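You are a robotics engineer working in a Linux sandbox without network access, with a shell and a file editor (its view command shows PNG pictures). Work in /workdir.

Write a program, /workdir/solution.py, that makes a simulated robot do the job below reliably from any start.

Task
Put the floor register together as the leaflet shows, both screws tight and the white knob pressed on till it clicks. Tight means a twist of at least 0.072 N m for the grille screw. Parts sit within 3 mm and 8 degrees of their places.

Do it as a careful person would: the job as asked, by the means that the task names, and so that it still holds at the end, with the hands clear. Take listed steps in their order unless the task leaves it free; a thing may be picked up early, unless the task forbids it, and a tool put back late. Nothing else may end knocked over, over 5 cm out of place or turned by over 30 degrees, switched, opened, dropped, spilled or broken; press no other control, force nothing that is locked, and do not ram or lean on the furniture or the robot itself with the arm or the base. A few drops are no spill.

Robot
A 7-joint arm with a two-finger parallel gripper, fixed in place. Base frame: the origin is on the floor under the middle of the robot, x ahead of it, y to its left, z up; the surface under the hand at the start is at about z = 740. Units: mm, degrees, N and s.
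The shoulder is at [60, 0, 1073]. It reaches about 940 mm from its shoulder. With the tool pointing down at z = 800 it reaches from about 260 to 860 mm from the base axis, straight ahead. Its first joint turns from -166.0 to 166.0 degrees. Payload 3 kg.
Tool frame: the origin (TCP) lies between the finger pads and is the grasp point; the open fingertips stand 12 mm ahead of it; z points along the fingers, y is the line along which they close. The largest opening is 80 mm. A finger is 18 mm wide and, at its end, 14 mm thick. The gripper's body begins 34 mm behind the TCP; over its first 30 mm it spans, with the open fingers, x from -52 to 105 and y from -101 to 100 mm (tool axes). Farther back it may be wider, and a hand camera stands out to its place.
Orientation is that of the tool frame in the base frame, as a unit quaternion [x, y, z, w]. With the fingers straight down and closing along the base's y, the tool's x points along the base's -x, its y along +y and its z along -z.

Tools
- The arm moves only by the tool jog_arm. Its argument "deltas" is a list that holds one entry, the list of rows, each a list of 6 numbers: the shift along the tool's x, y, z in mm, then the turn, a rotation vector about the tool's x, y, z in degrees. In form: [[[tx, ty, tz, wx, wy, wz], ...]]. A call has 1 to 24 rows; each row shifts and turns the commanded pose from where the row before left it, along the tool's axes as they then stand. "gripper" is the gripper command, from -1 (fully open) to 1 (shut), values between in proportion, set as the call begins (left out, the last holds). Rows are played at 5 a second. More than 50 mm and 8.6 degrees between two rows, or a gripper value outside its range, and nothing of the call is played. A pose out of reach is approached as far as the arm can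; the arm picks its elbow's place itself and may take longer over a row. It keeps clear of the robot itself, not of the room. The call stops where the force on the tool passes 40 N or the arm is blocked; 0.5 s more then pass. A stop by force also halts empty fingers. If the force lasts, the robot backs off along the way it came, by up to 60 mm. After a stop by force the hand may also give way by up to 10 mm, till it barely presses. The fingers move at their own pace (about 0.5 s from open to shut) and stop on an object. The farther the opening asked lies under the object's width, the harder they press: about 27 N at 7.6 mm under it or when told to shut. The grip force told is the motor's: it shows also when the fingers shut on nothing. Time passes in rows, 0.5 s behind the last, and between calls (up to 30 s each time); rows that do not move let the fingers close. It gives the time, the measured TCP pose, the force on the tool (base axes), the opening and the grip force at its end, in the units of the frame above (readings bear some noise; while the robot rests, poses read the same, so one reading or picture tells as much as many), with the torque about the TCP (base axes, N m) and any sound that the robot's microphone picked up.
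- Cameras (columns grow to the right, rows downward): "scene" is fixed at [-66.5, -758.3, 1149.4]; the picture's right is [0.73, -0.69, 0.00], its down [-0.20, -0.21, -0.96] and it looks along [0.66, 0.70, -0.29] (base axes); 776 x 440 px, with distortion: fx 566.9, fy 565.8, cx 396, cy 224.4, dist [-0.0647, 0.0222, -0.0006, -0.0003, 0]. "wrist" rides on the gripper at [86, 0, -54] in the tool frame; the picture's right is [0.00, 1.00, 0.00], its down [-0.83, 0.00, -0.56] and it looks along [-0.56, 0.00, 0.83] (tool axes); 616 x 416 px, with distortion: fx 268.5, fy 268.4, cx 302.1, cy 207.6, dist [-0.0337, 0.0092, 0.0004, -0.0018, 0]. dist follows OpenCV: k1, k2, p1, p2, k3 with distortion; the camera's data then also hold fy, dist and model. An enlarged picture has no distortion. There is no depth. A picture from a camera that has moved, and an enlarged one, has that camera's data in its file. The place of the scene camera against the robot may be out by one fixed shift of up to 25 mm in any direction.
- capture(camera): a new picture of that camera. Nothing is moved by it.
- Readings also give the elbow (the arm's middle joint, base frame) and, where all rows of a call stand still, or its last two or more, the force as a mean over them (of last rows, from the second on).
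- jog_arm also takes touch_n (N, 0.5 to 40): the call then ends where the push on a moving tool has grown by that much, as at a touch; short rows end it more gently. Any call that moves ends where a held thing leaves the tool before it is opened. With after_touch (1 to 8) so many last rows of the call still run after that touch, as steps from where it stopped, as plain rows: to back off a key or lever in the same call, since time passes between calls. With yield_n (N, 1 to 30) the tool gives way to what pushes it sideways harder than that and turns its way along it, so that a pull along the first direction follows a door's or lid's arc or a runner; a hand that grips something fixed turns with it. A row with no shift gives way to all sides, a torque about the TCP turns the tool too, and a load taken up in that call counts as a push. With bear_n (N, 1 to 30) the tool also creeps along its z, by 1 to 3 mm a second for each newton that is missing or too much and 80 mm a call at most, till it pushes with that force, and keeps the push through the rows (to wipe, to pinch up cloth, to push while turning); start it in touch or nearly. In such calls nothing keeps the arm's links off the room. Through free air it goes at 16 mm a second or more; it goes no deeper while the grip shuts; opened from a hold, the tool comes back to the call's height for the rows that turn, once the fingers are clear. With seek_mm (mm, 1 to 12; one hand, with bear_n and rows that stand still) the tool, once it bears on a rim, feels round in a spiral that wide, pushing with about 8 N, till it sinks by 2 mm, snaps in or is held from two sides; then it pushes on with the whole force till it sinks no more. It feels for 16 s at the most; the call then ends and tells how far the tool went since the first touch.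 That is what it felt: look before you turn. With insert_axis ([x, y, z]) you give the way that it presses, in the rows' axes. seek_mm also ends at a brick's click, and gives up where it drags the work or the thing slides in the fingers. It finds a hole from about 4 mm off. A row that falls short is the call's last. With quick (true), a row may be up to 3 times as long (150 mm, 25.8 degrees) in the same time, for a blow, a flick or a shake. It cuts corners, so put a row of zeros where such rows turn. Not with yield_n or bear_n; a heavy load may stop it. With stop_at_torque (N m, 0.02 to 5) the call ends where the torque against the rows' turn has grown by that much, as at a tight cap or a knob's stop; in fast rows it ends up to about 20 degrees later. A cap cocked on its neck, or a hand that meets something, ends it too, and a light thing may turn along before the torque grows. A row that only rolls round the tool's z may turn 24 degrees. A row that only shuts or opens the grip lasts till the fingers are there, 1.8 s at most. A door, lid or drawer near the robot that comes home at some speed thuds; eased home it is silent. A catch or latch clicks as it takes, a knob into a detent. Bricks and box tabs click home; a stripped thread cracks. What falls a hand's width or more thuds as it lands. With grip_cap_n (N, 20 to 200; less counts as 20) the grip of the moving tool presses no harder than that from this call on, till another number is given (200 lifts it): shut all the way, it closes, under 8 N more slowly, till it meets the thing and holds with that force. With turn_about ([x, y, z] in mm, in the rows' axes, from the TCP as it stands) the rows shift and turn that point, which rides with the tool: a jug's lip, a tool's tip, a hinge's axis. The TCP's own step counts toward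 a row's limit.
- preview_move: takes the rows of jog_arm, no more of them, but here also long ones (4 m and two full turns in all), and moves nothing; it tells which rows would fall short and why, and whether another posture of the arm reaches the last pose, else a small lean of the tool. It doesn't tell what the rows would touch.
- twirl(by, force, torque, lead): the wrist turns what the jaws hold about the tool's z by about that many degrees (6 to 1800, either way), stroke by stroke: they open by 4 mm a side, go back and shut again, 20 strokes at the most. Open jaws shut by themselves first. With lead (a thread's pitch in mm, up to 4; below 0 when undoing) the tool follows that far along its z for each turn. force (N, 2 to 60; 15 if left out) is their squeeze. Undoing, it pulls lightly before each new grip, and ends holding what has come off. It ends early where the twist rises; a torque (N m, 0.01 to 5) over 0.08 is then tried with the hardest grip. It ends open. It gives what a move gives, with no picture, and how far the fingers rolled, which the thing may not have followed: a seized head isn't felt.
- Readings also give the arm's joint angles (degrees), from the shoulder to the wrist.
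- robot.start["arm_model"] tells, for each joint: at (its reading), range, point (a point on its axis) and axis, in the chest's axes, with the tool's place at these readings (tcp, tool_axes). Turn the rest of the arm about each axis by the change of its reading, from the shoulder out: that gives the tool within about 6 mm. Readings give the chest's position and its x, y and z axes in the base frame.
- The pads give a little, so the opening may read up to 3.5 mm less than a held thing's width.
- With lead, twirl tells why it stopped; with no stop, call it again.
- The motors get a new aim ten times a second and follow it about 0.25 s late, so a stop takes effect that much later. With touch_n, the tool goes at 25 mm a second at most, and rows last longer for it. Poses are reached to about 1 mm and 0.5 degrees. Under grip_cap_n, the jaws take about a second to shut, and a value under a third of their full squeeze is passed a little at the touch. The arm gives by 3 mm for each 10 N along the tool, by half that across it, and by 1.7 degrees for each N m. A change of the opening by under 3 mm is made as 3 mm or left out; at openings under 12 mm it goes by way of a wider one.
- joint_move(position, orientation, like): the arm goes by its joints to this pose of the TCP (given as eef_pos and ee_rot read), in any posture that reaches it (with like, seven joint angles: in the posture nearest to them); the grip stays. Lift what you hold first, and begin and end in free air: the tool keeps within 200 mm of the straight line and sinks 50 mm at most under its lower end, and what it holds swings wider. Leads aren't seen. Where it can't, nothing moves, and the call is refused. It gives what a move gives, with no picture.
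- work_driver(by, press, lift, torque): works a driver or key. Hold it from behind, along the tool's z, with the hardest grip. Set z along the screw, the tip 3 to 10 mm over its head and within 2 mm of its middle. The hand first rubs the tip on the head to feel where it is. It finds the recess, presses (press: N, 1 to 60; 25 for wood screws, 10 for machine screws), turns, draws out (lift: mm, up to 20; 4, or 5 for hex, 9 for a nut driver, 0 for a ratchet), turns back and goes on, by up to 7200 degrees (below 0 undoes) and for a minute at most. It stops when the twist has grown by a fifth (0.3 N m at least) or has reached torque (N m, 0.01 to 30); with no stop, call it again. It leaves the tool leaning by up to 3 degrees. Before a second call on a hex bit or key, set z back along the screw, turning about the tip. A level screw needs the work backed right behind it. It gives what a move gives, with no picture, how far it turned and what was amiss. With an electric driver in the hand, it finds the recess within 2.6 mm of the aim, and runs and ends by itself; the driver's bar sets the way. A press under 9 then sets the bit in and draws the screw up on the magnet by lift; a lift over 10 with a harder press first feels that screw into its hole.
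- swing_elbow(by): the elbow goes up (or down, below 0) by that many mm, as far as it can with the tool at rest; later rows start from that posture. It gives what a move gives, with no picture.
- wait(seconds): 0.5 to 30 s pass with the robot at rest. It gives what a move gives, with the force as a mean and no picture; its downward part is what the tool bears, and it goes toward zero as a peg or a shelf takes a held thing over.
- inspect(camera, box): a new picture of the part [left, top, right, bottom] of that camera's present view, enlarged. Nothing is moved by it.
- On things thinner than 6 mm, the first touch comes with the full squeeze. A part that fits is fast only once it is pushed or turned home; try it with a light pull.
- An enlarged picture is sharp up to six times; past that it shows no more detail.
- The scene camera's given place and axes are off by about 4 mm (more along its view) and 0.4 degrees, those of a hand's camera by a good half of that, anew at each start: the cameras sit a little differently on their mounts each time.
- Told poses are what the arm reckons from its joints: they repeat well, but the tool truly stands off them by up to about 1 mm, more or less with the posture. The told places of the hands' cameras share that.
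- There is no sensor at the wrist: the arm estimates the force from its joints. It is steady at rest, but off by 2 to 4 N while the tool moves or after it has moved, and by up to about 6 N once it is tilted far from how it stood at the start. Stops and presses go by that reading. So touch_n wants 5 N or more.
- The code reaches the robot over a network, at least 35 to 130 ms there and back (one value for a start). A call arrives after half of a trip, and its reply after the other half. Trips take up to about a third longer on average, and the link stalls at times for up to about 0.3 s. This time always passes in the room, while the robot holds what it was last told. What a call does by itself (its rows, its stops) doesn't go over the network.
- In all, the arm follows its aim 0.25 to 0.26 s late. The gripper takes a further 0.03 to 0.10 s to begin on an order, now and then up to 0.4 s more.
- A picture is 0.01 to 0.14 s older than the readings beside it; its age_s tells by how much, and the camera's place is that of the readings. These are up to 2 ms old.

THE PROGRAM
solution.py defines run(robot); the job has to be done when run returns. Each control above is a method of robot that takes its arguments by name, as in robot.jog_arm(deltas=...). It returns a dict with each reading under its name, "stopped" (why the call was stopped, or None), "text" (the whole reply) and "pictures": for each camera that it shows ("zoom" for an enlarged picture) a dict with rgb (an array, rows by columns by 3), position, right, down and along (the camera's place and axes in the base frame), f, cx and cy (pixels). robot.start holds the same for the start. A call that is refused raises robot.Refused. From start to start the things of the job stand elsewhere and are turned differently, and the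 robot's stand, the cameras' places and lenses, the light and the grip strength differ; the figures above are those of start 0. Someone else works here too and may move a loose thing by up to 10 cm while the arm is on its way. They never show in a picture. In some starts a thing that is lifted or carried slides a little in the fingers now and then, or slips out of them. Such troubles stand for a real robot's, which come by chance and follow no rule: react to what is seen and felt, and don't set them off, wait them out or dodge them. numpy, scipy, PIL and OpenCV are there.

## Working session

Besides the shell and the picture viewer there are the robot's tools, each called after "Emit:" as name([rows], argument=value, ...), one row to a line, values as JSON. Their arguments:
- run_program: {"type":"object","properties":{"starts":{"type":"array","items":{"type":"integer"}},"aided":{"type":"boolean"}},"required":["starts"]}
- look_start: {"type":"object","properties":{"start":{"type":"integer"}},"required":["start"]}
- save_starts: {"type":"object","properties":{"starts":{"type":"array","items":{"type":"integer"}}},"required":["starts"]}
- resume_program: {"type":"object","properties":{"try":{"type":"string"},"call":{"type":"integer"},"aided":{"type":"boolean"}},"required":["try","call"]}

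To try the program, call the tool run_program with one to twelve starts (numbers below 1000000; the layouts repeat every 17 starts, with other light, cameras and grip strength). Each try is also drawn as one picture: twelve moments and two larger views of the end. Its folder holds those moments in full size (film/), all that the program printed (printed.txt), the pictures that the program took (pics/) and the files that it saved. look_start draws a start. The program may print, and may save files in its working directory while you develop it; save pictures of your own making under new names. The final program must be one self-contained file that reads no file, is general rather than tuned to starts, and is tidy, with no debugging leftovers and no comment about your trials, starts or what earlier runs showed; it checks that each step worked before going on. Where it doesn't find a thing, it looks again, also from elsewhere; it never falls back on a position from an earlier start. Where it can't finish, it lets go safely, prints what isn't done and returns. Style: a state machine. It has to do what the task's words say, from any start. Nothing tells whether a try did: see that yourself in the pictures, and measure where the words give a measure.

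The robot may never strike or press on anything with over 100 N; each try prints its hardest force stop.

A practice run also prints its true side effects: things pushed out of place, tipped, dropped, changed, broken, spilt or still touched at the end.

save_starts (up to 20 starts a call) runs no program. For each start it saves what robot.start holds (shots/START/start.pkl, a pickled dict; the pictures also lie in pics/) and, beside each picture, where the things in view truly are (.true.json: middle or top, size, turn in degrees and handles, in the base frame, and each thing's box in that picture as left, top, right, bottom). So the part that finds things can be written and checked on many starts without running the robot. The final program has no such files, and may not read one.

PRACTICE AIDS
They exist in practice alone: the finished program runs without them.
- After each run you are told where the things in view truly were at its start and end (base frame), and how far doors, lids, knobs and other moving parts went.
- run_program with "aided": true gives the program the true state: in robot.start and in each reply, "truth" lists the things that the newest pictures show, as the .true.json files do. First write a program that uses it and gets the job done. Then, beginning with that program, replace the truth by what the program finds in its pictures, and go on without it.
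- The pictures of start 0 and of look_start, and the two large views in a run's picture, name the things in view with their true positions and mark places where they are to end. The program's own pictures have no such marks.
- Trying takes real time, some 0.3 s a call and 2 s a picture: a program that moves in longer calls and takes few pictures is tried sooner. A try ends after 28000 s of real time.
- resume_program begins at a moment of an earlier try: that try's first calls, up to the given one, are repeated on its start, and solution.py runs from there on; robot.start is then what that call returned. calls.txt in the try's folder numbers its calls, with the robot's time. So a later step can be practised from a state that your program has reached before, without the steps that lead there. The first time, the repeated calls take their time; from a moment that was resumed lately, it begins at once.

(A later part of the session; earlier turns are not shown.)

```bash
cd /workdir && ls && ls dev && wc -l dev/p*.py && cat dev/p0_base.py dev/p1_vision.py
```

```text
dev
dev_bak1
pics
runs
shots
solution.py
start0
tmp
base.py
build.py
debug.py
ed.py
ev.sh
fits.py
lg.sh
mont.py
p0_base.py
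p1_vision.py
p2_parts.py
p3_arm.py
p4_job.py
p5_steps.py
p6_screws.py
p7_driver.py
p9_run.py
survey_test.py
t.py
tools.py
x_knob.py
  128 dev/p0_base.py
  316 dev/p1_vision.py
  110 dev/p2_parts.py
  268 dev/p3_arm.py
  285 dev/p4_job.py
  227 dev/p5_steps.py
  317 dev/p6_screws.py
  188 dev/p7_driver.py
   61 dev/p9_run.py
 1900 total
"""Assembles a floor register: louvers, tie bar, grille, two screws and the slide knob.

All lengths are mm and all angles degrees. Poses are 4x4 matrices; a part's pose has its origin
under the part's middle and x along the register's length.
"""
import collections
import contextlib
import functools
import itertools
import math
from typing import NamedTuple

import cv2
import numpy as np
from scipy.spatial.transform import Rotation

TABLE = 740.0
UP = np.array([0.0, 0.0, 1.0])


class Trouble(Exception):
    """A step went wrong in a way that a fresh look may mend."""


class OutOfReach(Trouble):
    """The arm fell short of a pose."""


# ---------------------------------------------------------------- geometry

def unit(v):
    v = np.asarray(v, float)
    return v / np.maximum(np.linalg.norm(v, axis=-1, keepdims=True), 1e-9)


def wrap(angle, period=360.0):
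    return (angle + period / 2) % period - period / 2


def turn(vector):
    """Rotation matrix of a rotation vector."""
    return cv2.Rodrigues(np.radians(np.asarray(vector, float)))[0]


def turn_vector(rot):
    return Rotation.from_matrix(rot).as_rotvec(degrees=True)


def turn_z(angle):
    return turn([0, 0, angle])


def turn_onto(a, b):
    """The shortest rotation that takes direction a to direction b."""
    a, b = unit(a), unit(b)
    axis = np.cross(a, b)
    if np.linalg.norm(axis) < 1e-8:
        axis = np.cross(a, [0.6, 0.8, 0.0])
    return turn(unit(axis) * angle_between(a, b))


def angle_between(a, b):
    return math.degrees(math.acos(np.clip(unit(a) @ unit(b), -1, 1)))


def heading(v):
    return math.degrees(math.atan2(v[1], v[0]))


def make_pose(position, rot=None):
    pose = np.eye(4)
    pose[:3, 3] = position
    if rot is not None:
        pose[:3, :3] = rot
    return pose


def flat_pose(x, y, yaw, z=TABLE):
    return make_pose([x, y, z], turn_z(yaw))


def inverse(pose):
    return make_pose(-pose[:3, :3].T @ pose[:3, 3], pose[:3, :3].T)


def apply(pose, points):
    return np.asarray(points, float) @ pose[:3, :3].T + pose[:3, 3]


def shifted(pose, shift):
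    return make_pose(pose[:3, 3] + shift, pose[:3, :3])


def raised(pose, height):
    return shifted(pose, height * UP)


def nudged(pose, step):
    """The pose after a shift and a turn, both in its own axes."""
    return pose @ make_pose(step[:3], turn(step[3:6]))


def offset(pose, other):
    """The step that nudges pose to other."""
    relative = inverse(pose) @ other
    return np.r_[relative[:3, 3], turn_vector(relative[:3, :3])]


def yaw_of(pose):
    return heading(pose[:3, 0])


def meeting(rays, near):
    """The point nearest to all (origin, direction) rays; near settles what they leave open."""
    across = [np.eye(3) - np.outer(ray, ray) for _, ray in rays]
    return np.linalg.solve(sum(across) + 1e-3 * np.eye(3),
                           sum(a @ eye for a, (eye, _) in zip(across, rays)) + 1e-3 * near)


def hand_down(yaw, tilt=0.0, roll=0.0):
    """Fingers down, the camera looking toward yaw; tilt lifts the fingers that way."""
    return turn_z(yaw) @ turn([0, -tilt, 0]) @ turn([roll, 0, 0]) @ np.diag([-1.0, 1.0, -1.0])


def hand_yaw(pose):
    """The hand's yaw, unwrapped as the last joint reaches it."""
    middle = heading(pose[:3, 3]) + 45
    return middle + wrap(heading(pose[:3, 1]) - 90 - middle)


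# ---------------------------------------------------------------- seeing

def box(x, y, z):
    """Corners of a box; each argument is a range, or a half width about zero."""
    spans = [s if isinstance(s, tuple) else (-s, s) for s in (x, y, z)]
    return np.array([[a, b, c] for a in spans[0] for b in spans[1] for c in spans[2]], float)


def drum(axis, profile, middle=(0, 0, 0), sides=24):
    """Corners of a round convex solid along an axis (0 to 2), from (place, radius) pairs."""
    angles = np.linspace(0, 2 * np.pi, sides, endpoint=False)
    rings = [np.stack([np.full(sides, float(at)), r * np.cos(angles), r * np.sin(angles)], 1)
             for at, r in profile]
    return np.roll(np.concatenate(rings), axis, 1) + middle


def sample(image, pixels):
    pixels = np.asarray(pixels, np.float32)
    grid = pixels.reshape(len(pixels), -1, 2)
    return cv2.remap(image, grid, None, cv2.INTER_LINEAR,
                     borderMode=cv2.BORDER_REPLICATE).reshape(pixels.shape[:-1])


def depth_in(polygon, pixels):
    """How far pixels lie inside a convex polygon; below zero outside."""
    sides = unit(np.roll(polygon, -1, 0) - polygon)
    away = pixels[:, None] - polygon
    return (sides[:, 0] * away[..., 1] - sides[:, 1] * away[..., 0]).min(1)


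class Lens:
    """A camera at a pose whose axes are right, down and along."""

    def __init__(self, shot, pose):
        self.pose = pose
        self.focal = np.array([shot["f"], shot.get("fy", shot["f"])], float)
        self.centre = np.array([shot["cx"], shot["cy"]], float) - 0.5
        self.bend = np.array(shot.get("dist", np.zeros(5)), float)
        self.size = np.array(shot["rgb"].shape[1::-1])

    @property
    def eye(self):
        return self.pose[:3, 3]

    def bent(self, flat):
        k1, k2, p1, p2, k3 = self.bend
        x, y = flat[..., 0], flat[..., 1]
        r2 = np.minimum(x * x + y * y, 4.0)
        swell = 1 + r2 * (k1 + r2 * (k2 + r2 * k3))
        return np.stack([x * swell + 2 * p1 * x * y + p2 * (r2 + 2 * x * x),
                         y * swell + 2 * p2 * x * y + p1 * (r2 + 2 * y * y)], -1)

    def flatten(self, points):
        local = apply(inverse(self.pose), points)
        return local[..., :2] / np.maximum(local[..., 2:], 1.0)

    def project(self, points):
        return self.bent(self.flatten(points)) * self.focal + self.centre

    def ray(self, pixel):
        seen = flat = (np.asarray(pixel, float) - self.centre) / self.focal
        for _ in range(5):
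            flat = flat + seen - self.bent(flat)
        return unit(self.pose[:3, :3] @ np.r_[flat, 1.0])

    def on_level(self, pixel, z):
        ray = self.ray(pixel)
        return self.eye + ray * (z - self.eye[2]) / ray[2]

    def shows(self, pixels, margin=3):
        return np.all((pixels > margin) & (pixels < self.size - 1 - margin), -1)

    def pixels_per_mm(self, point):
        return self.focal[0] / max(apply(inverse(self.pose), point)[2], 20.0)


class Picture(Lens):
    """A picture, with maps ("tones") in each of which one material is near 1 and wood near 0."""

    # Weights of the red-to-green and green-to-blue hues, and the lowest level.
    TONES = {"copper": (4.0, 0.0, -0.2), "red": (1.8, -1.3, -0.2), "brass": (-2.2, 2.0, -0.2),
             "pale": (-1.5, -4.5, -0.5), "sallow": (1.5, 4.5, -0.2)}

    def __init__(self, shot, pose, tint=(0.0, 0.0), hiders=()):
        super().__init__(shot, pose)
        self.logs = np.log(cv2.GaussianBlur(shot["rgb"].astype(np.float32), (0, 0), 0.7) + 6)
        self.tint = tint
        self.hiders = list(hiders)
        self.tones = {}

    def hues(self):
        return self.logs[..., 0] - self.logs[..., 1], self.logs[..., 1] - self.logs[..., 2]

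    def tone(self, name):
        if name not in self.tones:
            if name in ("dark", "steel", "bright"):
                light = np.exp(self.logs).mean(2)
                level = (1 - light / np.percentile(light, 80)) * (-2.5 if name == "bright" else 1.2)
                level = np.clip(level, -0.4, 1.2)
            elif name == "shade":
                level = -1.2 * self.logs.mean(2)
            else:
                *weights, lowest = self.TONES[name]
                level = np.clip(sum(weight * (hue - base) for weight, hue, base
                                    in zip(weights, self.hues(), self.tint)), lowest, 1.2)
                if name == "pale":
                    level = np.minimum(level, np.maximum(2 * (0.75 - self.tone("dark")), -0.1))
            self.tones[name] = level.astype(np.float32)
        return self.tones[name]

    def speck(self, tone, point, reach, areas):
        """The middle pixel of the patch of a tone, of such an area, that is nearest the point."""
        scale = self.pixels_per_mm(point)
        patches = cv2.GaussianBlur(self.tone(tone), (0, 0), 0.4 * scale) * self.free_mask([]) > 0.7
        _, _, stats, middles = cv2.connectedComponentsWithStats(patches.astype(np.uint8))
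        found = [(np.linalg.norm(middle - self.project(point)) / scale, tuple(middle))
                 for middle, area in zip(middles[1:], stats[1:, cv2.CC_STAT_AREA] / scale ** 2)
                 if areas[0] < area < areas[1]]
        return np.array(min(found)[1]) if found and min(found)[0] < reach else None

    def hull(self, points):
        flat = self.flatten(points)
        order = cv2.convexHull(flat.astype(np.float32), returnPoints=False)[:, 0]
        return flat[order], order

    def hidden(self, points, solids, margin):
        """Which points fall within so many pixels of the solids' images."""
        flat = self.flatten(points)
        hidden = np.zeros(len(flat), bool)
        for solid in solids:
            hidden |= depth_in(self.hull(solid)[0], flat) > -margin / self.focal[0]
        return hidden

    def free_mask(self, hiders):
        mask = np.ones(self.size[::-1], np.float32)
        for solid in self.hiders + list(hiders):
            ring = solid[self.hull(solid)[1]]
            corners = self.project(np.linspace(ring, np.roll(ring, -1, 0), 6, axis=1))
            cv2.fillPoly(mask, [np.clip(corners, -9000, 9000).reshape(-1, 2).astype(np.int32)], 0.0)
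        return mask


class Shape:
    """A part as convex solids, each with its tone (None where a solid only hides others)."""

    def __init__(self, *solids, sharp=None):
        self.solids = solids
        self.sharp = sharp
        self.corners = np.concatenate([corners for _, corners in solids])
        self.middle = (self.corners.min(0) + self.corners.max(0)) / 2

    def placed(self, pose):
        return [apply(pose, corners) for _, corners in self.solids]

    def outline(self, picture, pose, hiders):
        """Per tone: points of the visible outline (part's axes), their pixels and normals."""
        placed = self.placed(pose)
        for index, (tone, corners) in enumerate(self.solids):
            if tone is None:
                continue
            ring = corners[picture.hull(placed[index])[1]]
            ring = np.r_[ring, ring[:1]]
            lengths = np.linalg.norm(np.diff(picture.flatten(apply(pose, ring)), axis=0), axis=1)
            run = np.r_[0, np.cumsum(np.minimum(lengths * picture.focal[0], 1500))]
            marks = np.arange(1.0, run[-1] - 0.3, max(3.0, run[-1] / 400))
            if len(marks) < 4:
                continue
            points, ahead = (np.stack([np.interp(at, run, ring[:, k]) for k in range(3)], 1)
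                             for at in (marks, marks + 0.2))
            world = apply(pose, points)
            pixels = picture.project(world)
            along = unit(picture.project(apply(pose, ahead)) - pixels)
            keep = picture.shows(pixels) & ~picture.hidden(world, picture.hiders + hiders, 3)
            keep &= ~picture.hidden(world, placed[:index] + placed[index + 1:], 1)
            if self.sharp:
                keep &= self.sharp(points)
            if keep.any():
                yield tone, points[keep], pixels[keep], along[keep, ::-1] * [1, -1]


def find_edges(tone, pixels, normals, reach, blur):
    """Along each normal: where the tone falls most, and by how much."""
    pitch = max(0.5, blur / 2)
    span = int(math.ceil(reach / pitch))
    steps = np.arange(-span - 4, span + 5) * pitch
    levels = sample(tone, pixels[:, None] + steps[:, None] * normals[:, None])
    falls = (levels[:, 1:-5] + levels[:, 2:-4] - levels[:, 4:-2] - levels[:, 5:-1]) / 2
    steps = steps[3:-3]
    best = 1 + np.argmax((falls * (1 - 0.4 * (steps / steps[-1]) ** 2))[:, 1:-1], 1)
    before, peak, after = (falls[np.arange(len(falls)), best + k] for k in (-1, 0, 1))
    nudge = np.clip((after - before) / np.maximum(2 * (2 * peak - before - after), 1e-6), -1, 1)
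    return steps[best] + nudge * pitch, peak


class Fit(NamedTuple):
    pose: np.ndarray
    score: float
    count: int


def fit_shape(shape, pictures, guess, spread, reach, hiders=(), slack=0.4):
    """Moves a shape until its outline lies on the pictures' edges.

    spread tells how far each of the six coordinates may be off the guess (0: not at all), reach
    how far the edges are sought. The score is the share of the outline that meets an edge.
    """
    spread = np.array(spread, float)
    free = np.flatnonzero(spread)
    step = np.zeros(6)
    met = np.zeros(0)
    for share in (1, 1, 0.6, 0.4, 0.25, 0.15, 0, 0):
        pose = nudged(guess, step)
        probes = [nudged(guess, step + 0.01 * np.eye(6)[k]) for k in free]
        rows = []
        for picture in pictures:
            scale = picture.pixels_per_mm(apply(pose, shape.middle))
            close = max(1.0, slack * scale)
            near = max(2 * close, share * reach * scale)
            for tone, points, pixels, normals in shape.outline(picture, pose, list(hiders)):
                gaps, falls = find_edges(picture.tone(tone), pixels, normals, near,
                                         max(near / 6, min(close, 2.0)))
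                slopes = [((picture.project(apply(probe, points)) - pixels) * normals).sum(1) * 100
                          for probe in probes]
                rows.append(np.column_stack([gaps / close, falls, np.full(len(gaps), near / close)]
                                            + [slope / close for slope in slopes]))
        if not rows:
            return Fit(guess, 0.0, 0)
        rows = np.concatenate(rows)
        gaps, falls, near, slopes = rows[:, 0], rows[:, 1], rows[:, 2], rows[:, 3:]
        trust = np.clip(falls / 0.3 - 0.2, 0, 1) * 200 / max(len(gaps), 50)
        change = np.zeros(len(free))
        for width in (0.6, 0.4, 0.25, 0.25):
            weights = trust / (1 + ((gaps - slopes @ change) / (near * width)) ** 2) ** 2
            stiff = spread[free] ** -2
            change = np.linalg.solve((slopes.T * weights) @ slopes + np.diag(stiff),
                                     slopes.T @ (weights * gaps) - stiff * step[free])
        step[free] += change
        met = (np.abs(gaps - slopes @ change) < 1) & (falls > 0.12)
    return Fit(nudged(guess, step), float(met.mean()), len(met))


def best_fit(fits):
    return max(fits, key=lambda fit: fit.score, default=Fit(None, 0.0, 0))


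def outline_contrast(shape, pictures, spots, rot):
    """For each spot: how much darker a shape of flat polygons is just inside than just outside."""
    pairs = []
    for _, corners in shape.solids:
        edge = np.concatenate(np.linspace(corners, np.roll(corners, -1, 0), 4)[:-1])
        inward = 8 * unit(corners.mean(0) - edge)
        pairs.append(np.stack([edge + inward, edge - inward], 1))
    points = spots[:, None, None] + np.concatenate(pairs) @ rot.T
    total, count = 0.0, 20.0
    for picture in pictures:
        pixels = picture.project(points)
        seen = np.all((sample(picture.free_mask([]), pixels) > 0.99) & picture.shows(pixels), -1)
        shades = sample(cv2.GaussianBlur(picture.tone("shade"), (0, 0), 1.5), pixels)
        total = total + (np.clip(shades[..., 0] - shades[..., 1], -0.4, 0.4) * seen).sum(1)
        count = count + seen.sum(1)
    return total / count


class Plan:
    """Pictures laid flat on a level rectangle: area is a pose, half its half sizes."""

    def __init__(self, pictures, area, half, pitch, hiders=()):
        self.pictures, self.area, self.pitch = pictures, area, pitch
        axes = [np.arange(-h, h + pitch / 2, pitch) for h in half]
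        self.grid = apply(area, np.stack(np.meshgrid(*axes, [0.0]), -1)[:, :, 0])
        self.pixels = [picture.project(self.grid) for picture in pictures]
        self.weights = np.array([
            (sample(picture.free_mask(hiders), pixels) > 0.99) * picture.shows(pixels, 1)
            * unit(picture.eye - self.grid)[..., 2] ** 4 * picture.pixels_per_mm(area[:3, 3])
            for picture, pixels in zip(pictures, self.pixels)])
        self.seen = self.weights.max(0) > 0

    def lay(self, images):
        layers = np.array([sample(image, pixels) for image, pixels in zip(images, self.pixels)])
        return np.take_along_axis(layers, self.weights.argmax(0)[None], 0)[0] * self.seen

    def stencil(self, solids, yaw, band):
        """A kernel: the mean inside the solids less that in a band round them."""
        flats = [(corners @ turn_z(yaw).T)[:, :2] / self.pitch for corners in solids]
        half = (np.abs(np.concatenate(flats)).max(0) + band / self.pitch).astype(int) + 2
        inside = np.zeros(2 * half[::-1] + 1, np.uint8)
        for flat in flats:
            cv2.fillConvexPoly(inside, cv2.convexHull(((flat + half) * 8).astype(np.int32)), 1, shift=3)
        gap = cv2.distanceTransform(1 - inside, cv2.DIST_L2, 3) * self.pitch
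        around = (gap > self.pitch) & (gap <= self.pitch + band)
        return (inside / inside.sum() - around / around.sum()).astype(np.float32)

    def search(self, shape, yaws, band, apart, most, least):
        """The best matches of a shape lying flat, as (pose of the level, score)."""
        names = sorted({tone for tone, _ in shape.solids if tone})
        tones = {name: np.clip(self.lay([p.tone(name) for p in self.pictures]), -0.3, 1)
                 for name in names}
        best = np.full(self.seen.shape, -1.0, np.float32)
        best_yaw = np.zeros(self.seen.shape)
        for yaw in yaws:
            score = np.min([
                cv2.filter2D(tones[name], -1, borderType=cv2.BORDER_CONSTANT, kernel=self.stencil(
                    [corners for tone, corners in shape.solids if tone == name], yaw, band))
                for name in names], 0)
            best_yaw[score > best] = yaw
            best = np.maximum(best, score)
        matches = []
        while len(matches) < most and best.max() > least:
            row, column = np.unravel_index(best.argmax(), best.shape)
            pose = flat_pose(*self.grid[row, column, :2], yaw_of(self.area) + best_yaw[row, column])
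            matches.append((pose, float(best[row, column])))
            cv2.ellipse(best, (int(column), int(row)), (np.ones(2) * apart / self.pitch).astype(int),
                        best_yaw[row, column], 0, 360, -1.0, -1)
        return matches
```

```bash
cd /workdir && cat dev/p2_parts.py dev/p3_arm.py
```

```text
# ---------------------------------------------------------------- the parts

def both_sides(tone, corners, axis):
    return (tone, corners), (tone, corners * np.where(np.arange(3) == axis, -1, 1))


RIM_HEIGHT = 56.0
FRAME = Shape(("dark", box(153, 55, (0, 55.2))), ("dark", box(173, 14, (53, 55.2))),
              sharp=lambda points: points[:, 2] > 52.5)
FRAME_WALLS = Shape(*both_sides("dark", box(153, (46, 55), (0, RIM_HEIGHT)), 1),
                    *both_sides("dark", box((145, 153), 55, (0, RIM_HEIGHT)), 0))
LOUVER = Shape(("brass", drum(1, [(-51, 2.6), (51, 2.6)], (-17.1, 0, 2.5))),
               ("pale", box((-15, 20), 44.2, (0, 1.2))), (None, box(8.5, 6.5, (0, 21))))
BLADE = Shape(("pale", box(17.5, 44.2, (0, 1.2))))
BAR = Shape(("red", box(138, 2, (1, 19))), ("red", box(7.5, 2, (18, 42.7))),
            ("red", box(2.5, 2, (42, 54))))
BAR_BACK = Shape(*BAR.solids, sharp=lambda points: points[:, 2] > 17)
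STEM = Shape(("red", box(3, 2, (42, 53))), sharp=lambda points: points[:, 2] > 44)
GRILLE = Shape(*both_sides("copper", box(174.5, (47, 68.8), (7, 11)), 1),
               *both_sides("copper", box(146, (47, 50), (2, 11)), 1),
               *both_sides("copper", box((143.8, 174.5), 68.8, (7, 11)), 0),
               *both_sides("copper", box(31, (4.1, 11), (8, 11)), 1),
               *both_sides("copper", box((30, 146), 5.3, (6.5, 11)), 0),
               *both_sides("copper", box((30.2, 34), 47, (7, 11)), 0))
GRILLE_RIM = Shape(("copper", box(174.3, 68.7, (7, 11))))
KNOB = Shape(("pale", drum(2, [(17.8, 8.05), (18, 8)])))
KNOB_FOOT = Shape(("pale", drum(2, [(0, 9.6), (14, 9.6)], sides=48)),
                  sharp=lambda points: points[:, 2] < 0.2)
# A screw's origin is the middle of its head; x runs toward its tip.
SCREW = Shape(("brass", drum(0, [(-2, 3.5), (-0.8, 4.4), (2, 4.4)])),
              ("brass", drum(0, [(2, 2.3), (16.9, 2.3), (18, 1.7)])))
HEAD = Shape(SCREW.solids[0])
HOLE = Shape(("shade", drum(2, [(-0.55, 3.0), (-0.5, 3.0)])))
SCREW_LIE = (0, 0, 4.4, 0, 9, 0)
# The driver's origin is the point of its axis where it is gripped; x runs toward its tip.
DRIVER = Shape(("brass", drum(0, [(-25, 5.1), (-22, 12.2), (-17, 16), (-10, 16.2)])),
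               ("dark", drum(0, [(-10, 16.2), (27, 16.5), (53.5, 11.6)])),
               ("brass", drum(0, [(53.5, 11.6), (71, 12.8), (76, 10)])),
               ("steel", drum(0, [(76, 2.7), (173.5, 2.7), (178.5, 0.8)])))
DRIVER_CAPS = Shape(DRIVER.solids[0], DRIVER.solids[2],
                    sharp=lambda points: np.abs(points[:, 0] - 22) > 32.5)
BIT = Shape((None, drum(0, [(-100, 2.7), (-16, 2.7)])),
            ("shade", drum(0, [(-15, 2.95), (-8, 2.95), (0, 0.4)])))
TIPS = {"screw": 18.0, "driver": 178.5, "knob": 0.0}
BLOCK = Shape(("sallow", box(45, 18, (0, 19))))
# The leaflet is known by the four drawings in its lower row; its origin is under its front edge.
LEAFLET_LEAN = make_pose([0, 0, 0], turn([-26.7, 0, 0]))
LEAFLET = Shape(*[("shade", apply(LEAFLET_LEAN, [[x, 0, up] for x, up in drawing])) for drawing in (
    ((-195, 62), (-112, 38), (-103, 68), (-186, 89)), ((-99, 12), (2, 12), (2, 74), (-99, 97)),
    ((9, 76), (88, 50), (99, 80), (18, 101)), ((107, 52), (197, 52), (197, 88), (107, 88)))])


def fingertips(width):
    """The rounded ends of both fingers, in the tool's axes."""
    side = [(8.5, -9), (8.5, 8), (7.6, 11.1), (5.6, 12.3), (3, 12.5)]
    tip = np.array([[s * x, y, z] for x, z in side for s in (1, -1)
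                    for y in (width / 2, width / 2 + 11)])
    return [tip, tip * [1, -1, 1]]


def finger_solids(width):
    """All of the fingers that can hide something from the wrist camera."""
    pad = box(9, (width / 2, width / 2 + 15), (-10, 12.5))
    shank = box(11, (width / 2, width / 2 + 27), (-36, -9))
    return [solid * [1, side, 1] for solid in (pad, shank) for side in (1, -1)]


def skin(corners, pitch):
    """Points all over the faces of a box."""
    low, high = corners.min(0), corners.max(0)
    counts = np.ceil((high - low) / pitch).astype(int) + 1
    shares = np.stack(np.meshgrid(*[np.linspace(0, 1, n) for n in counts]), -1).reshape(-1, 3)
    return low + shares[np.any((shares == 0) | (shares == 1), 1)] * (high - low)


@functools.lru_cache(maxsize=None)
def hand_skin(width):
    """Points over the fingers, the gripper's body, its plug, the camera and the wrist."""
    inner = width / 2
    finger = np.concatenate([skin(box(6, (inner, inner + 14), (9, 12.5)), 4),
                             skin(box(8.5, (inner, inner + 14), (-9, 10)), 4),
                             skin(box(10, (inner + 2, inner + 19), (-20, -9)), 6),
                             skin(box(11, (inner + 2, inner + 27), (-34, -20)), 7)])
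    return np.concatenate([finger, finger * [1, -1, 1],
                           skin(box(22, 101, (-48, -34)), 8), skin(box(27, 101, (-68, -48)), 12),
                           skin(box(32, 101, (-130, -68)), 16),
                           skin(box((-52, -32), 20, (-95, -46)), 10),
                           skin(box((68, 108), 20, (-80, -37)), 10),
                           skin(box((32, 70), 20, (-90, -55)), 14),
                           skin(box(55, 55, (-290, -130)), 28)])


# The room that each kind of thing takes, as boxes in its own axes.
BULK = {
    "frame": [box(153, 55, (0, RIM_HEIGHT)), box(173, 14, (0, RIM_HEIGHT)),
              box(115, 75, (0, 12)), box(175, 30, (0, 12))],
    "leaflet": [box(212, (-2, 120), (0, 300))],
    "wall": [box((-900, -585), (30, 200), (0, 1200))],
    "grille": [box(175, 69, (0, 11))],
    "tie bar": [box(138, 2, (0, 20)), box(8, 2, (0, 54))],
    "stand": [box(122, 20, (0, 18))],
    "driver": [box((-24, 81), 17, 17), box((81, 180), 4, 4)],
    "louver": [box(20, 51, (0, 6)), box(8, 6, (0, 21))],
    "knob": [box(10, 10, (0, 18))],
    "block": [box(46, 19, (0, 19))],
    "screw": [box((-2, 18), 4.5, 4.5)],
    "head": [box(5, 5, (0, 9))],
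}


# ---------------------------------------------------------------- arm and camera

def way(start, goal, step, turn_step=8.0):
    """Poses from start to goal; the hand turns the way that its last joint allows."""
    swing = hand_yaw(goal) - hand_yaw(start)
    if np.linalg.norm(offset(start, goal)[3:]) < 30:
        swing = wrap(swing)
    lean = turn_vector(start[:3, :3].T @ turn_z(-swing) @ goal[:3, :3])
    shift = goal[:3, 3] - start[:3, 3]
    count = math.ceil(max(np.linalg.norm(shift) / step, math.hypot(swing, np.linalg.norm(lean))
                          * (1.4 if abs(swing) > 5 < np.linalg.norm(lean) else 1) / turn_step, 0.5))
    return [make_pose(start[:3, 3] + shift * share,
                      turn_z(swing * share) @ start[:3, :3] @ turn(lean * share))
            for share in np.arange(1, count + 1) / count]


class Arm:
    """Moves the tool. pose is where it stands, aim where it was last sent."""

    def __init__(self, robot):
        self.robot = robot
        self.sounds = []
        self.take(robot.start)
        self.aim = self.pose
        self.wrist_range = robot.start["arm_model"]["range"][6]
        chest = np.array(robot.start["chest position"], float)
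        self.shoulder = chest + robot.start["arm_model"]["point"][1] @ np.array(
            robot.start["chest axes"], float)

    def take(self, reply):
        self.reply = reply
        self.pose = make_pose(reply["eef_pos"], Rotation.from_quat(reply["ee_rot"]).as_matrix())
        self.width = float(reply["grip_width"])
        if reply.get("heard"):
            self.sounds.append(str(reply["heard"]))

    @property
    def height(self):
        return self.pose[2, 3] - TABLE

    def strain(self, pose):
        """0 for a pose that is easy to reach; above 1 for one that is likely out of reach."""
        fingers = pose[:3, 2]
        back = self.shoulder - (pose[:3, 3] - 207 * fingers)
        back -= 88 * unit(back - (back @ fingers) * fingers)
        stretch = np.linalg.norm(back)
        twist = abs(hand_yaw(pose) - heading(pose[:3, 3]) - 45)
        slope = math.acos(min(1, (stretch ** 2 + 48200) / (786 * stretch))) + math.asin(back[2] / stretch)
        bend = math.degrees(slope + math.atan2(-fingers[:2] @ unit(back[:2]), -fingers[2]))
        return max(0, (stretch - 670) / 40, (300 - stretch) / 70, (twist - 130) / 34, (bend - 98) / 25)

    def reaches(self, goal, start=None):
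        poses = [self.aim] + [pose for pose in (start, goal) if pose is not None]
        path = poses[:1] + [pose for a, b in zip(poses, poses[1:]) for pose in way(a, b, 300, 50)]
        rows = [offset(a, b).tolist() for a, b in zip(path, path[1:])]
        return "every row is in reach" in self.robot.preview_move(deltas=[rows])["text"]

    def play(self, poses, **options):
        """Runs through the poses and tells why it stopped early, or None."""
        for first in range(0, len(poses), 24):
            chunk = [self.aim] + poses[first:first + 24]
            rows = [offset(a, b).tolist() for a, b in zip(chunk, chunk[1:])]
            self.take(self.robot.jog_arm(deltas=[rows], **options))
            self.aim = chunk[-1]
            if self.reply["stopped"]:
                self.aim = self.pose
                return self.reply["stopped"]
        return None

    def rest(self, seconds=0.5):
        self.take(self.robot.wait(seconds=seconds))

    def go(self, *goals, step=40.0, turn_step=8.0, **options):
        """Through free air to the goals, one after the other."""
        poses = [self.aim]
        for goal in goals:
            poses += way(poses[-1], goal, step, turn_step)
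        stopped = self.play(poses[1:] + poses[-1:] * 2, **options)
        if stopped:
            raise Trouble(f"the arm stopped: {stopped}")
        miss = offset(self.pose, self.aim)
        if np.linalg.norm(miss[:3]) > 5 or np.linalg.norm(miss[3:]) > 2.5:
            self.aim = self.pose
            if np.linalg.norm(miss[:3]) > 15 or np.linalg.norm(miss[3:]) > 5:
                raise OutOfReach("the arm did not reach its pose")

    def settle(self, goal, within=(0.7, 0.5, 0.8), tries=4, **options):
        """Goes to a near goal and corrects until the readings agree with it."""
        self.go(goal, step=10, **options)
        for _ in range(tries):
            miss = offset(self.pose, goal)
            if np.all(np.abs(miss[:3]) < within) and np.linalg.norm(miss[3:]) < 0.4:
                break
            self.go(nudged(self.aim, miss), step=10)

    def feel(self, shift, force=8.0, step=1.5):
        """Moves by shift unless the tool meets something; tells whether it did."""
        stopped = self.play(way(self.aim, shifted(self.aim, shift), step), touch_n=force)
        if stopped and self.slipped():
            raise Trouble(f"the arm stopped: {stopped}")
        return bool(stopped)

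    def slipped(self):
        return "left the tool" in str(self.reply["stopped"])

    def do(self, control, **options):
        """Runs a control that moves the arm by itself, and gives what it told."""
        self.take(getattr(self.robot, control)(**options))
        self.aim = self.pose
        return self.reply["text"]

    def unwind(self):
        """Rolls the hand until its last joint is well clear of its stops."""
        excess = self.reply["joint angles"][6] - np.mean(self.wrist_range)
        roll = np.clip(excess, -100, 100) - excess
        self.play([nudged(self.aim, [0, 0, 0, 0, 0, roll * share])
                   for share in (0.2, 0.4, 0.6, 0.8, 1, 1, 1)])

    def rise(self, height, step=12.0):
        self.go(raised(self.aim, height), step=step)

    def grip(self, width):
        self.play([self.aim] * 3, gripper=float(np.clip(1 - width / 40, -1, 1)))
        return self.width


class Camera:
    """The wrist camera. mount is its pose in the tool's axes."""

    def __init__(self, robot, arm):
        self.robot, self.arm = robot, arm
        self.shot = robot.start["pictures"]["wrist"]
        self.mount = inverse(arm.pose) @ self.told_pose(self.shot)
        self.roll = np.eye(3)
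        self.tint = (0.0, 0.0)

    @staticmethod
    def told_pose(shot):
        axes = np.stack([shot["right"], shot["down"], shot["along"]], 1)
        return make_pose(shot["position"], Rotation.from_matrix(axes).as_matrix())

    def shoot(self, points):
        """The whole view, or an enlarged part of it that holds the points."""
        if points is not None:
            lens = Lens(self.shot, self.arm.pose @ self.mount)
            pixels = np.clip(lens.project(points), 0, lens.size)
            low, high = pixels.min(0), pixels.max(0)
            size = lens.size * max(1 / 6, np.max((high - low) / lens.size))
            corner = np.clip((low + high - size) / 2, 0, lens.size - size)
            if size[0] < 0.9 * lens.size[0]:
                window = [int(v) for v in np.r_[corner, corner + size]]
                return self.robot.inspect(camera="wrist", box=window), "zoom"
        return self.robot.capture(camera="wrist"), "wrist"

    def take(self, points=None):
        self.arm.rest()
        reply, name = self.shoot(points)
        shot, hand = reply["pictures"][name], self.arm.pose
        pose = make_pose(apply(hand, self.mount[:3, 3]), self.told_pose(shot)[:3, :3] @ self.roll)
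        return Picture(shot, pose, self.tint,
                       [apply(hand, solid) for solid in finger_solids(self.arm.width)])

    def calibrate(self):
        """Finds the camera's place on the hand from the open fingertips."""
        width, mount = self.arm.width, self.mount
        picture = self.take(apply(self.arm.pose, box(14, width / 2 + 12, (-9, 17))))
        picture.pose, picture.hiders = np.eye(4), []

        def near_pads(points):
            points = apply(mount, points)
            return (np.abs(points[:, 1]) < width / 2 + 8) & (points[:, 2] > -6)

        tips = Shape(*[("dark", apply(inverse(mount), tip)) for tip in fingertips(width)],
                     sharp=near_pads)
        fit = fit_shape(tips, [picture], np.eye(4), (3, 3, 4, 0, 0, 0.3), 4, slack=0.25)
        if fit.score > 0.7:
            self.mount = mount @ inverse(fit.pose)
            self.roll = self.roll @ fit.pose[:3, :3].T
        return fit.score > 0.7

    def vantage(self, target, distance, yaw, elevation):
        """The hand's pose from which the camera looks at the target."""
        ahead = angle_between(self.mount[:3, 2], UP)
        rot = hand_down(yaw, 90 - ahead - elevation)
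        return make_pose(target - rot @ (self.mount[:3, 3] + distance * self.mount[:3, 2]), rot)


# ---------------------------------------------------------------- the bench

class Thing:
    def __init__(self, kind, pose):
        self.kind, self.pose = kind, pose

    @property
    def place(self):
        return self.pose[:3, 3]

    def boxes(self):
        pose = self.pose @ LEAFLET_LEAN if self.kind == "leaflet" else self.pose
        return [(pose, corners) for corners in BULK[self.kind]]

    def solids(self, margin=0.0):
        return [apply(pose, corners + margin * np.sign(corners - corners.mean(0)))
                for pose, corners in self.boxes()]

    def distance(self, points):
        """The least distance of the points from this thing; below zero inside it."""
        least = np.inf
        for pose, corners in self.boxes():
            beyond = np.abs(apply(inverse(pose), points) - corners.mean(0)) - np.ptp(corners, axis=0) / 2
            gaps = np.linalg.norm(np.maximum(beyond, 0), axis=-1) + np.minimum(beyond.max(-1), 0)
            least = min(least, float(np.min(gaps)))
        return least


class Bench:
    """What is known to stand on the table. pose lies under the frame, y away from the robot."""

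    def __init__(self, pose):
        self.pose = pose
        self.things = [Thing("wall", pose)]

    def at(self, x, y, z=0.0):
        return apply(self.pose, [x, y, z])

    def all(self, kind):
        return [thing for thing in self.things if thing.kind == kind]

    def add(self, kind, pose):
        self.things.append(Thing(kind, pose))
        return self.things[-1]

    def forget(self, *things):
        self.things = [thing for thing in self.things if thing not in things]

    def hiders(self, but=(), margin=0.0):
        return [solid for thing in self.things if thing not in but and thing.kind != "wall"
                for solid in thing.solids(margin)]

    def level_under(self, point):
        """The height of the surface that a small thing at this point rests on."""
        level = TABLE
        for solid in self.hiders(self.all("screw")):
            outline = cv2.convexHull(solid[:, :2].astype(np.float32))[:, 0]
            if solid[:, 2].max() < point[2] - 1 and depth_in(outline, point[None, :2])[0] > -3:
                level = max(level, solid[:, 2].max())
        return level

    def room(self, hand, width, but=(), load=(), spare=0.0):
        """The free room round the hand and its load, 60 at most; spare shortens the fingers."""
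        local = hand_skin(2 * math.ceil(width / 2))
        points = apply(hand, local)
        fingers = local[:, 2] > -15
        points[fingers, 2] += spare
        room = min(60.0, points[~fingers, 2].min() - TABLE)
        if len(load):
            points = np.r_[points, apply(hand, load)]
            room = min(room, points[:, 2].min() - TABLE)
        for thing in self.things:
            near = np.linalg.norm(thing.place[:2] - hand[:2, 3]) < 420
            if thing not in but and (near or thing.kind in ("wall", "leaflet")):
                top = max(solid[:, 2].max() for solid in thing.solids())
                low = points[points[:, 2] < top + room]
                if len(low):
                    room = min(room, thing.distance(low))
        return room
```

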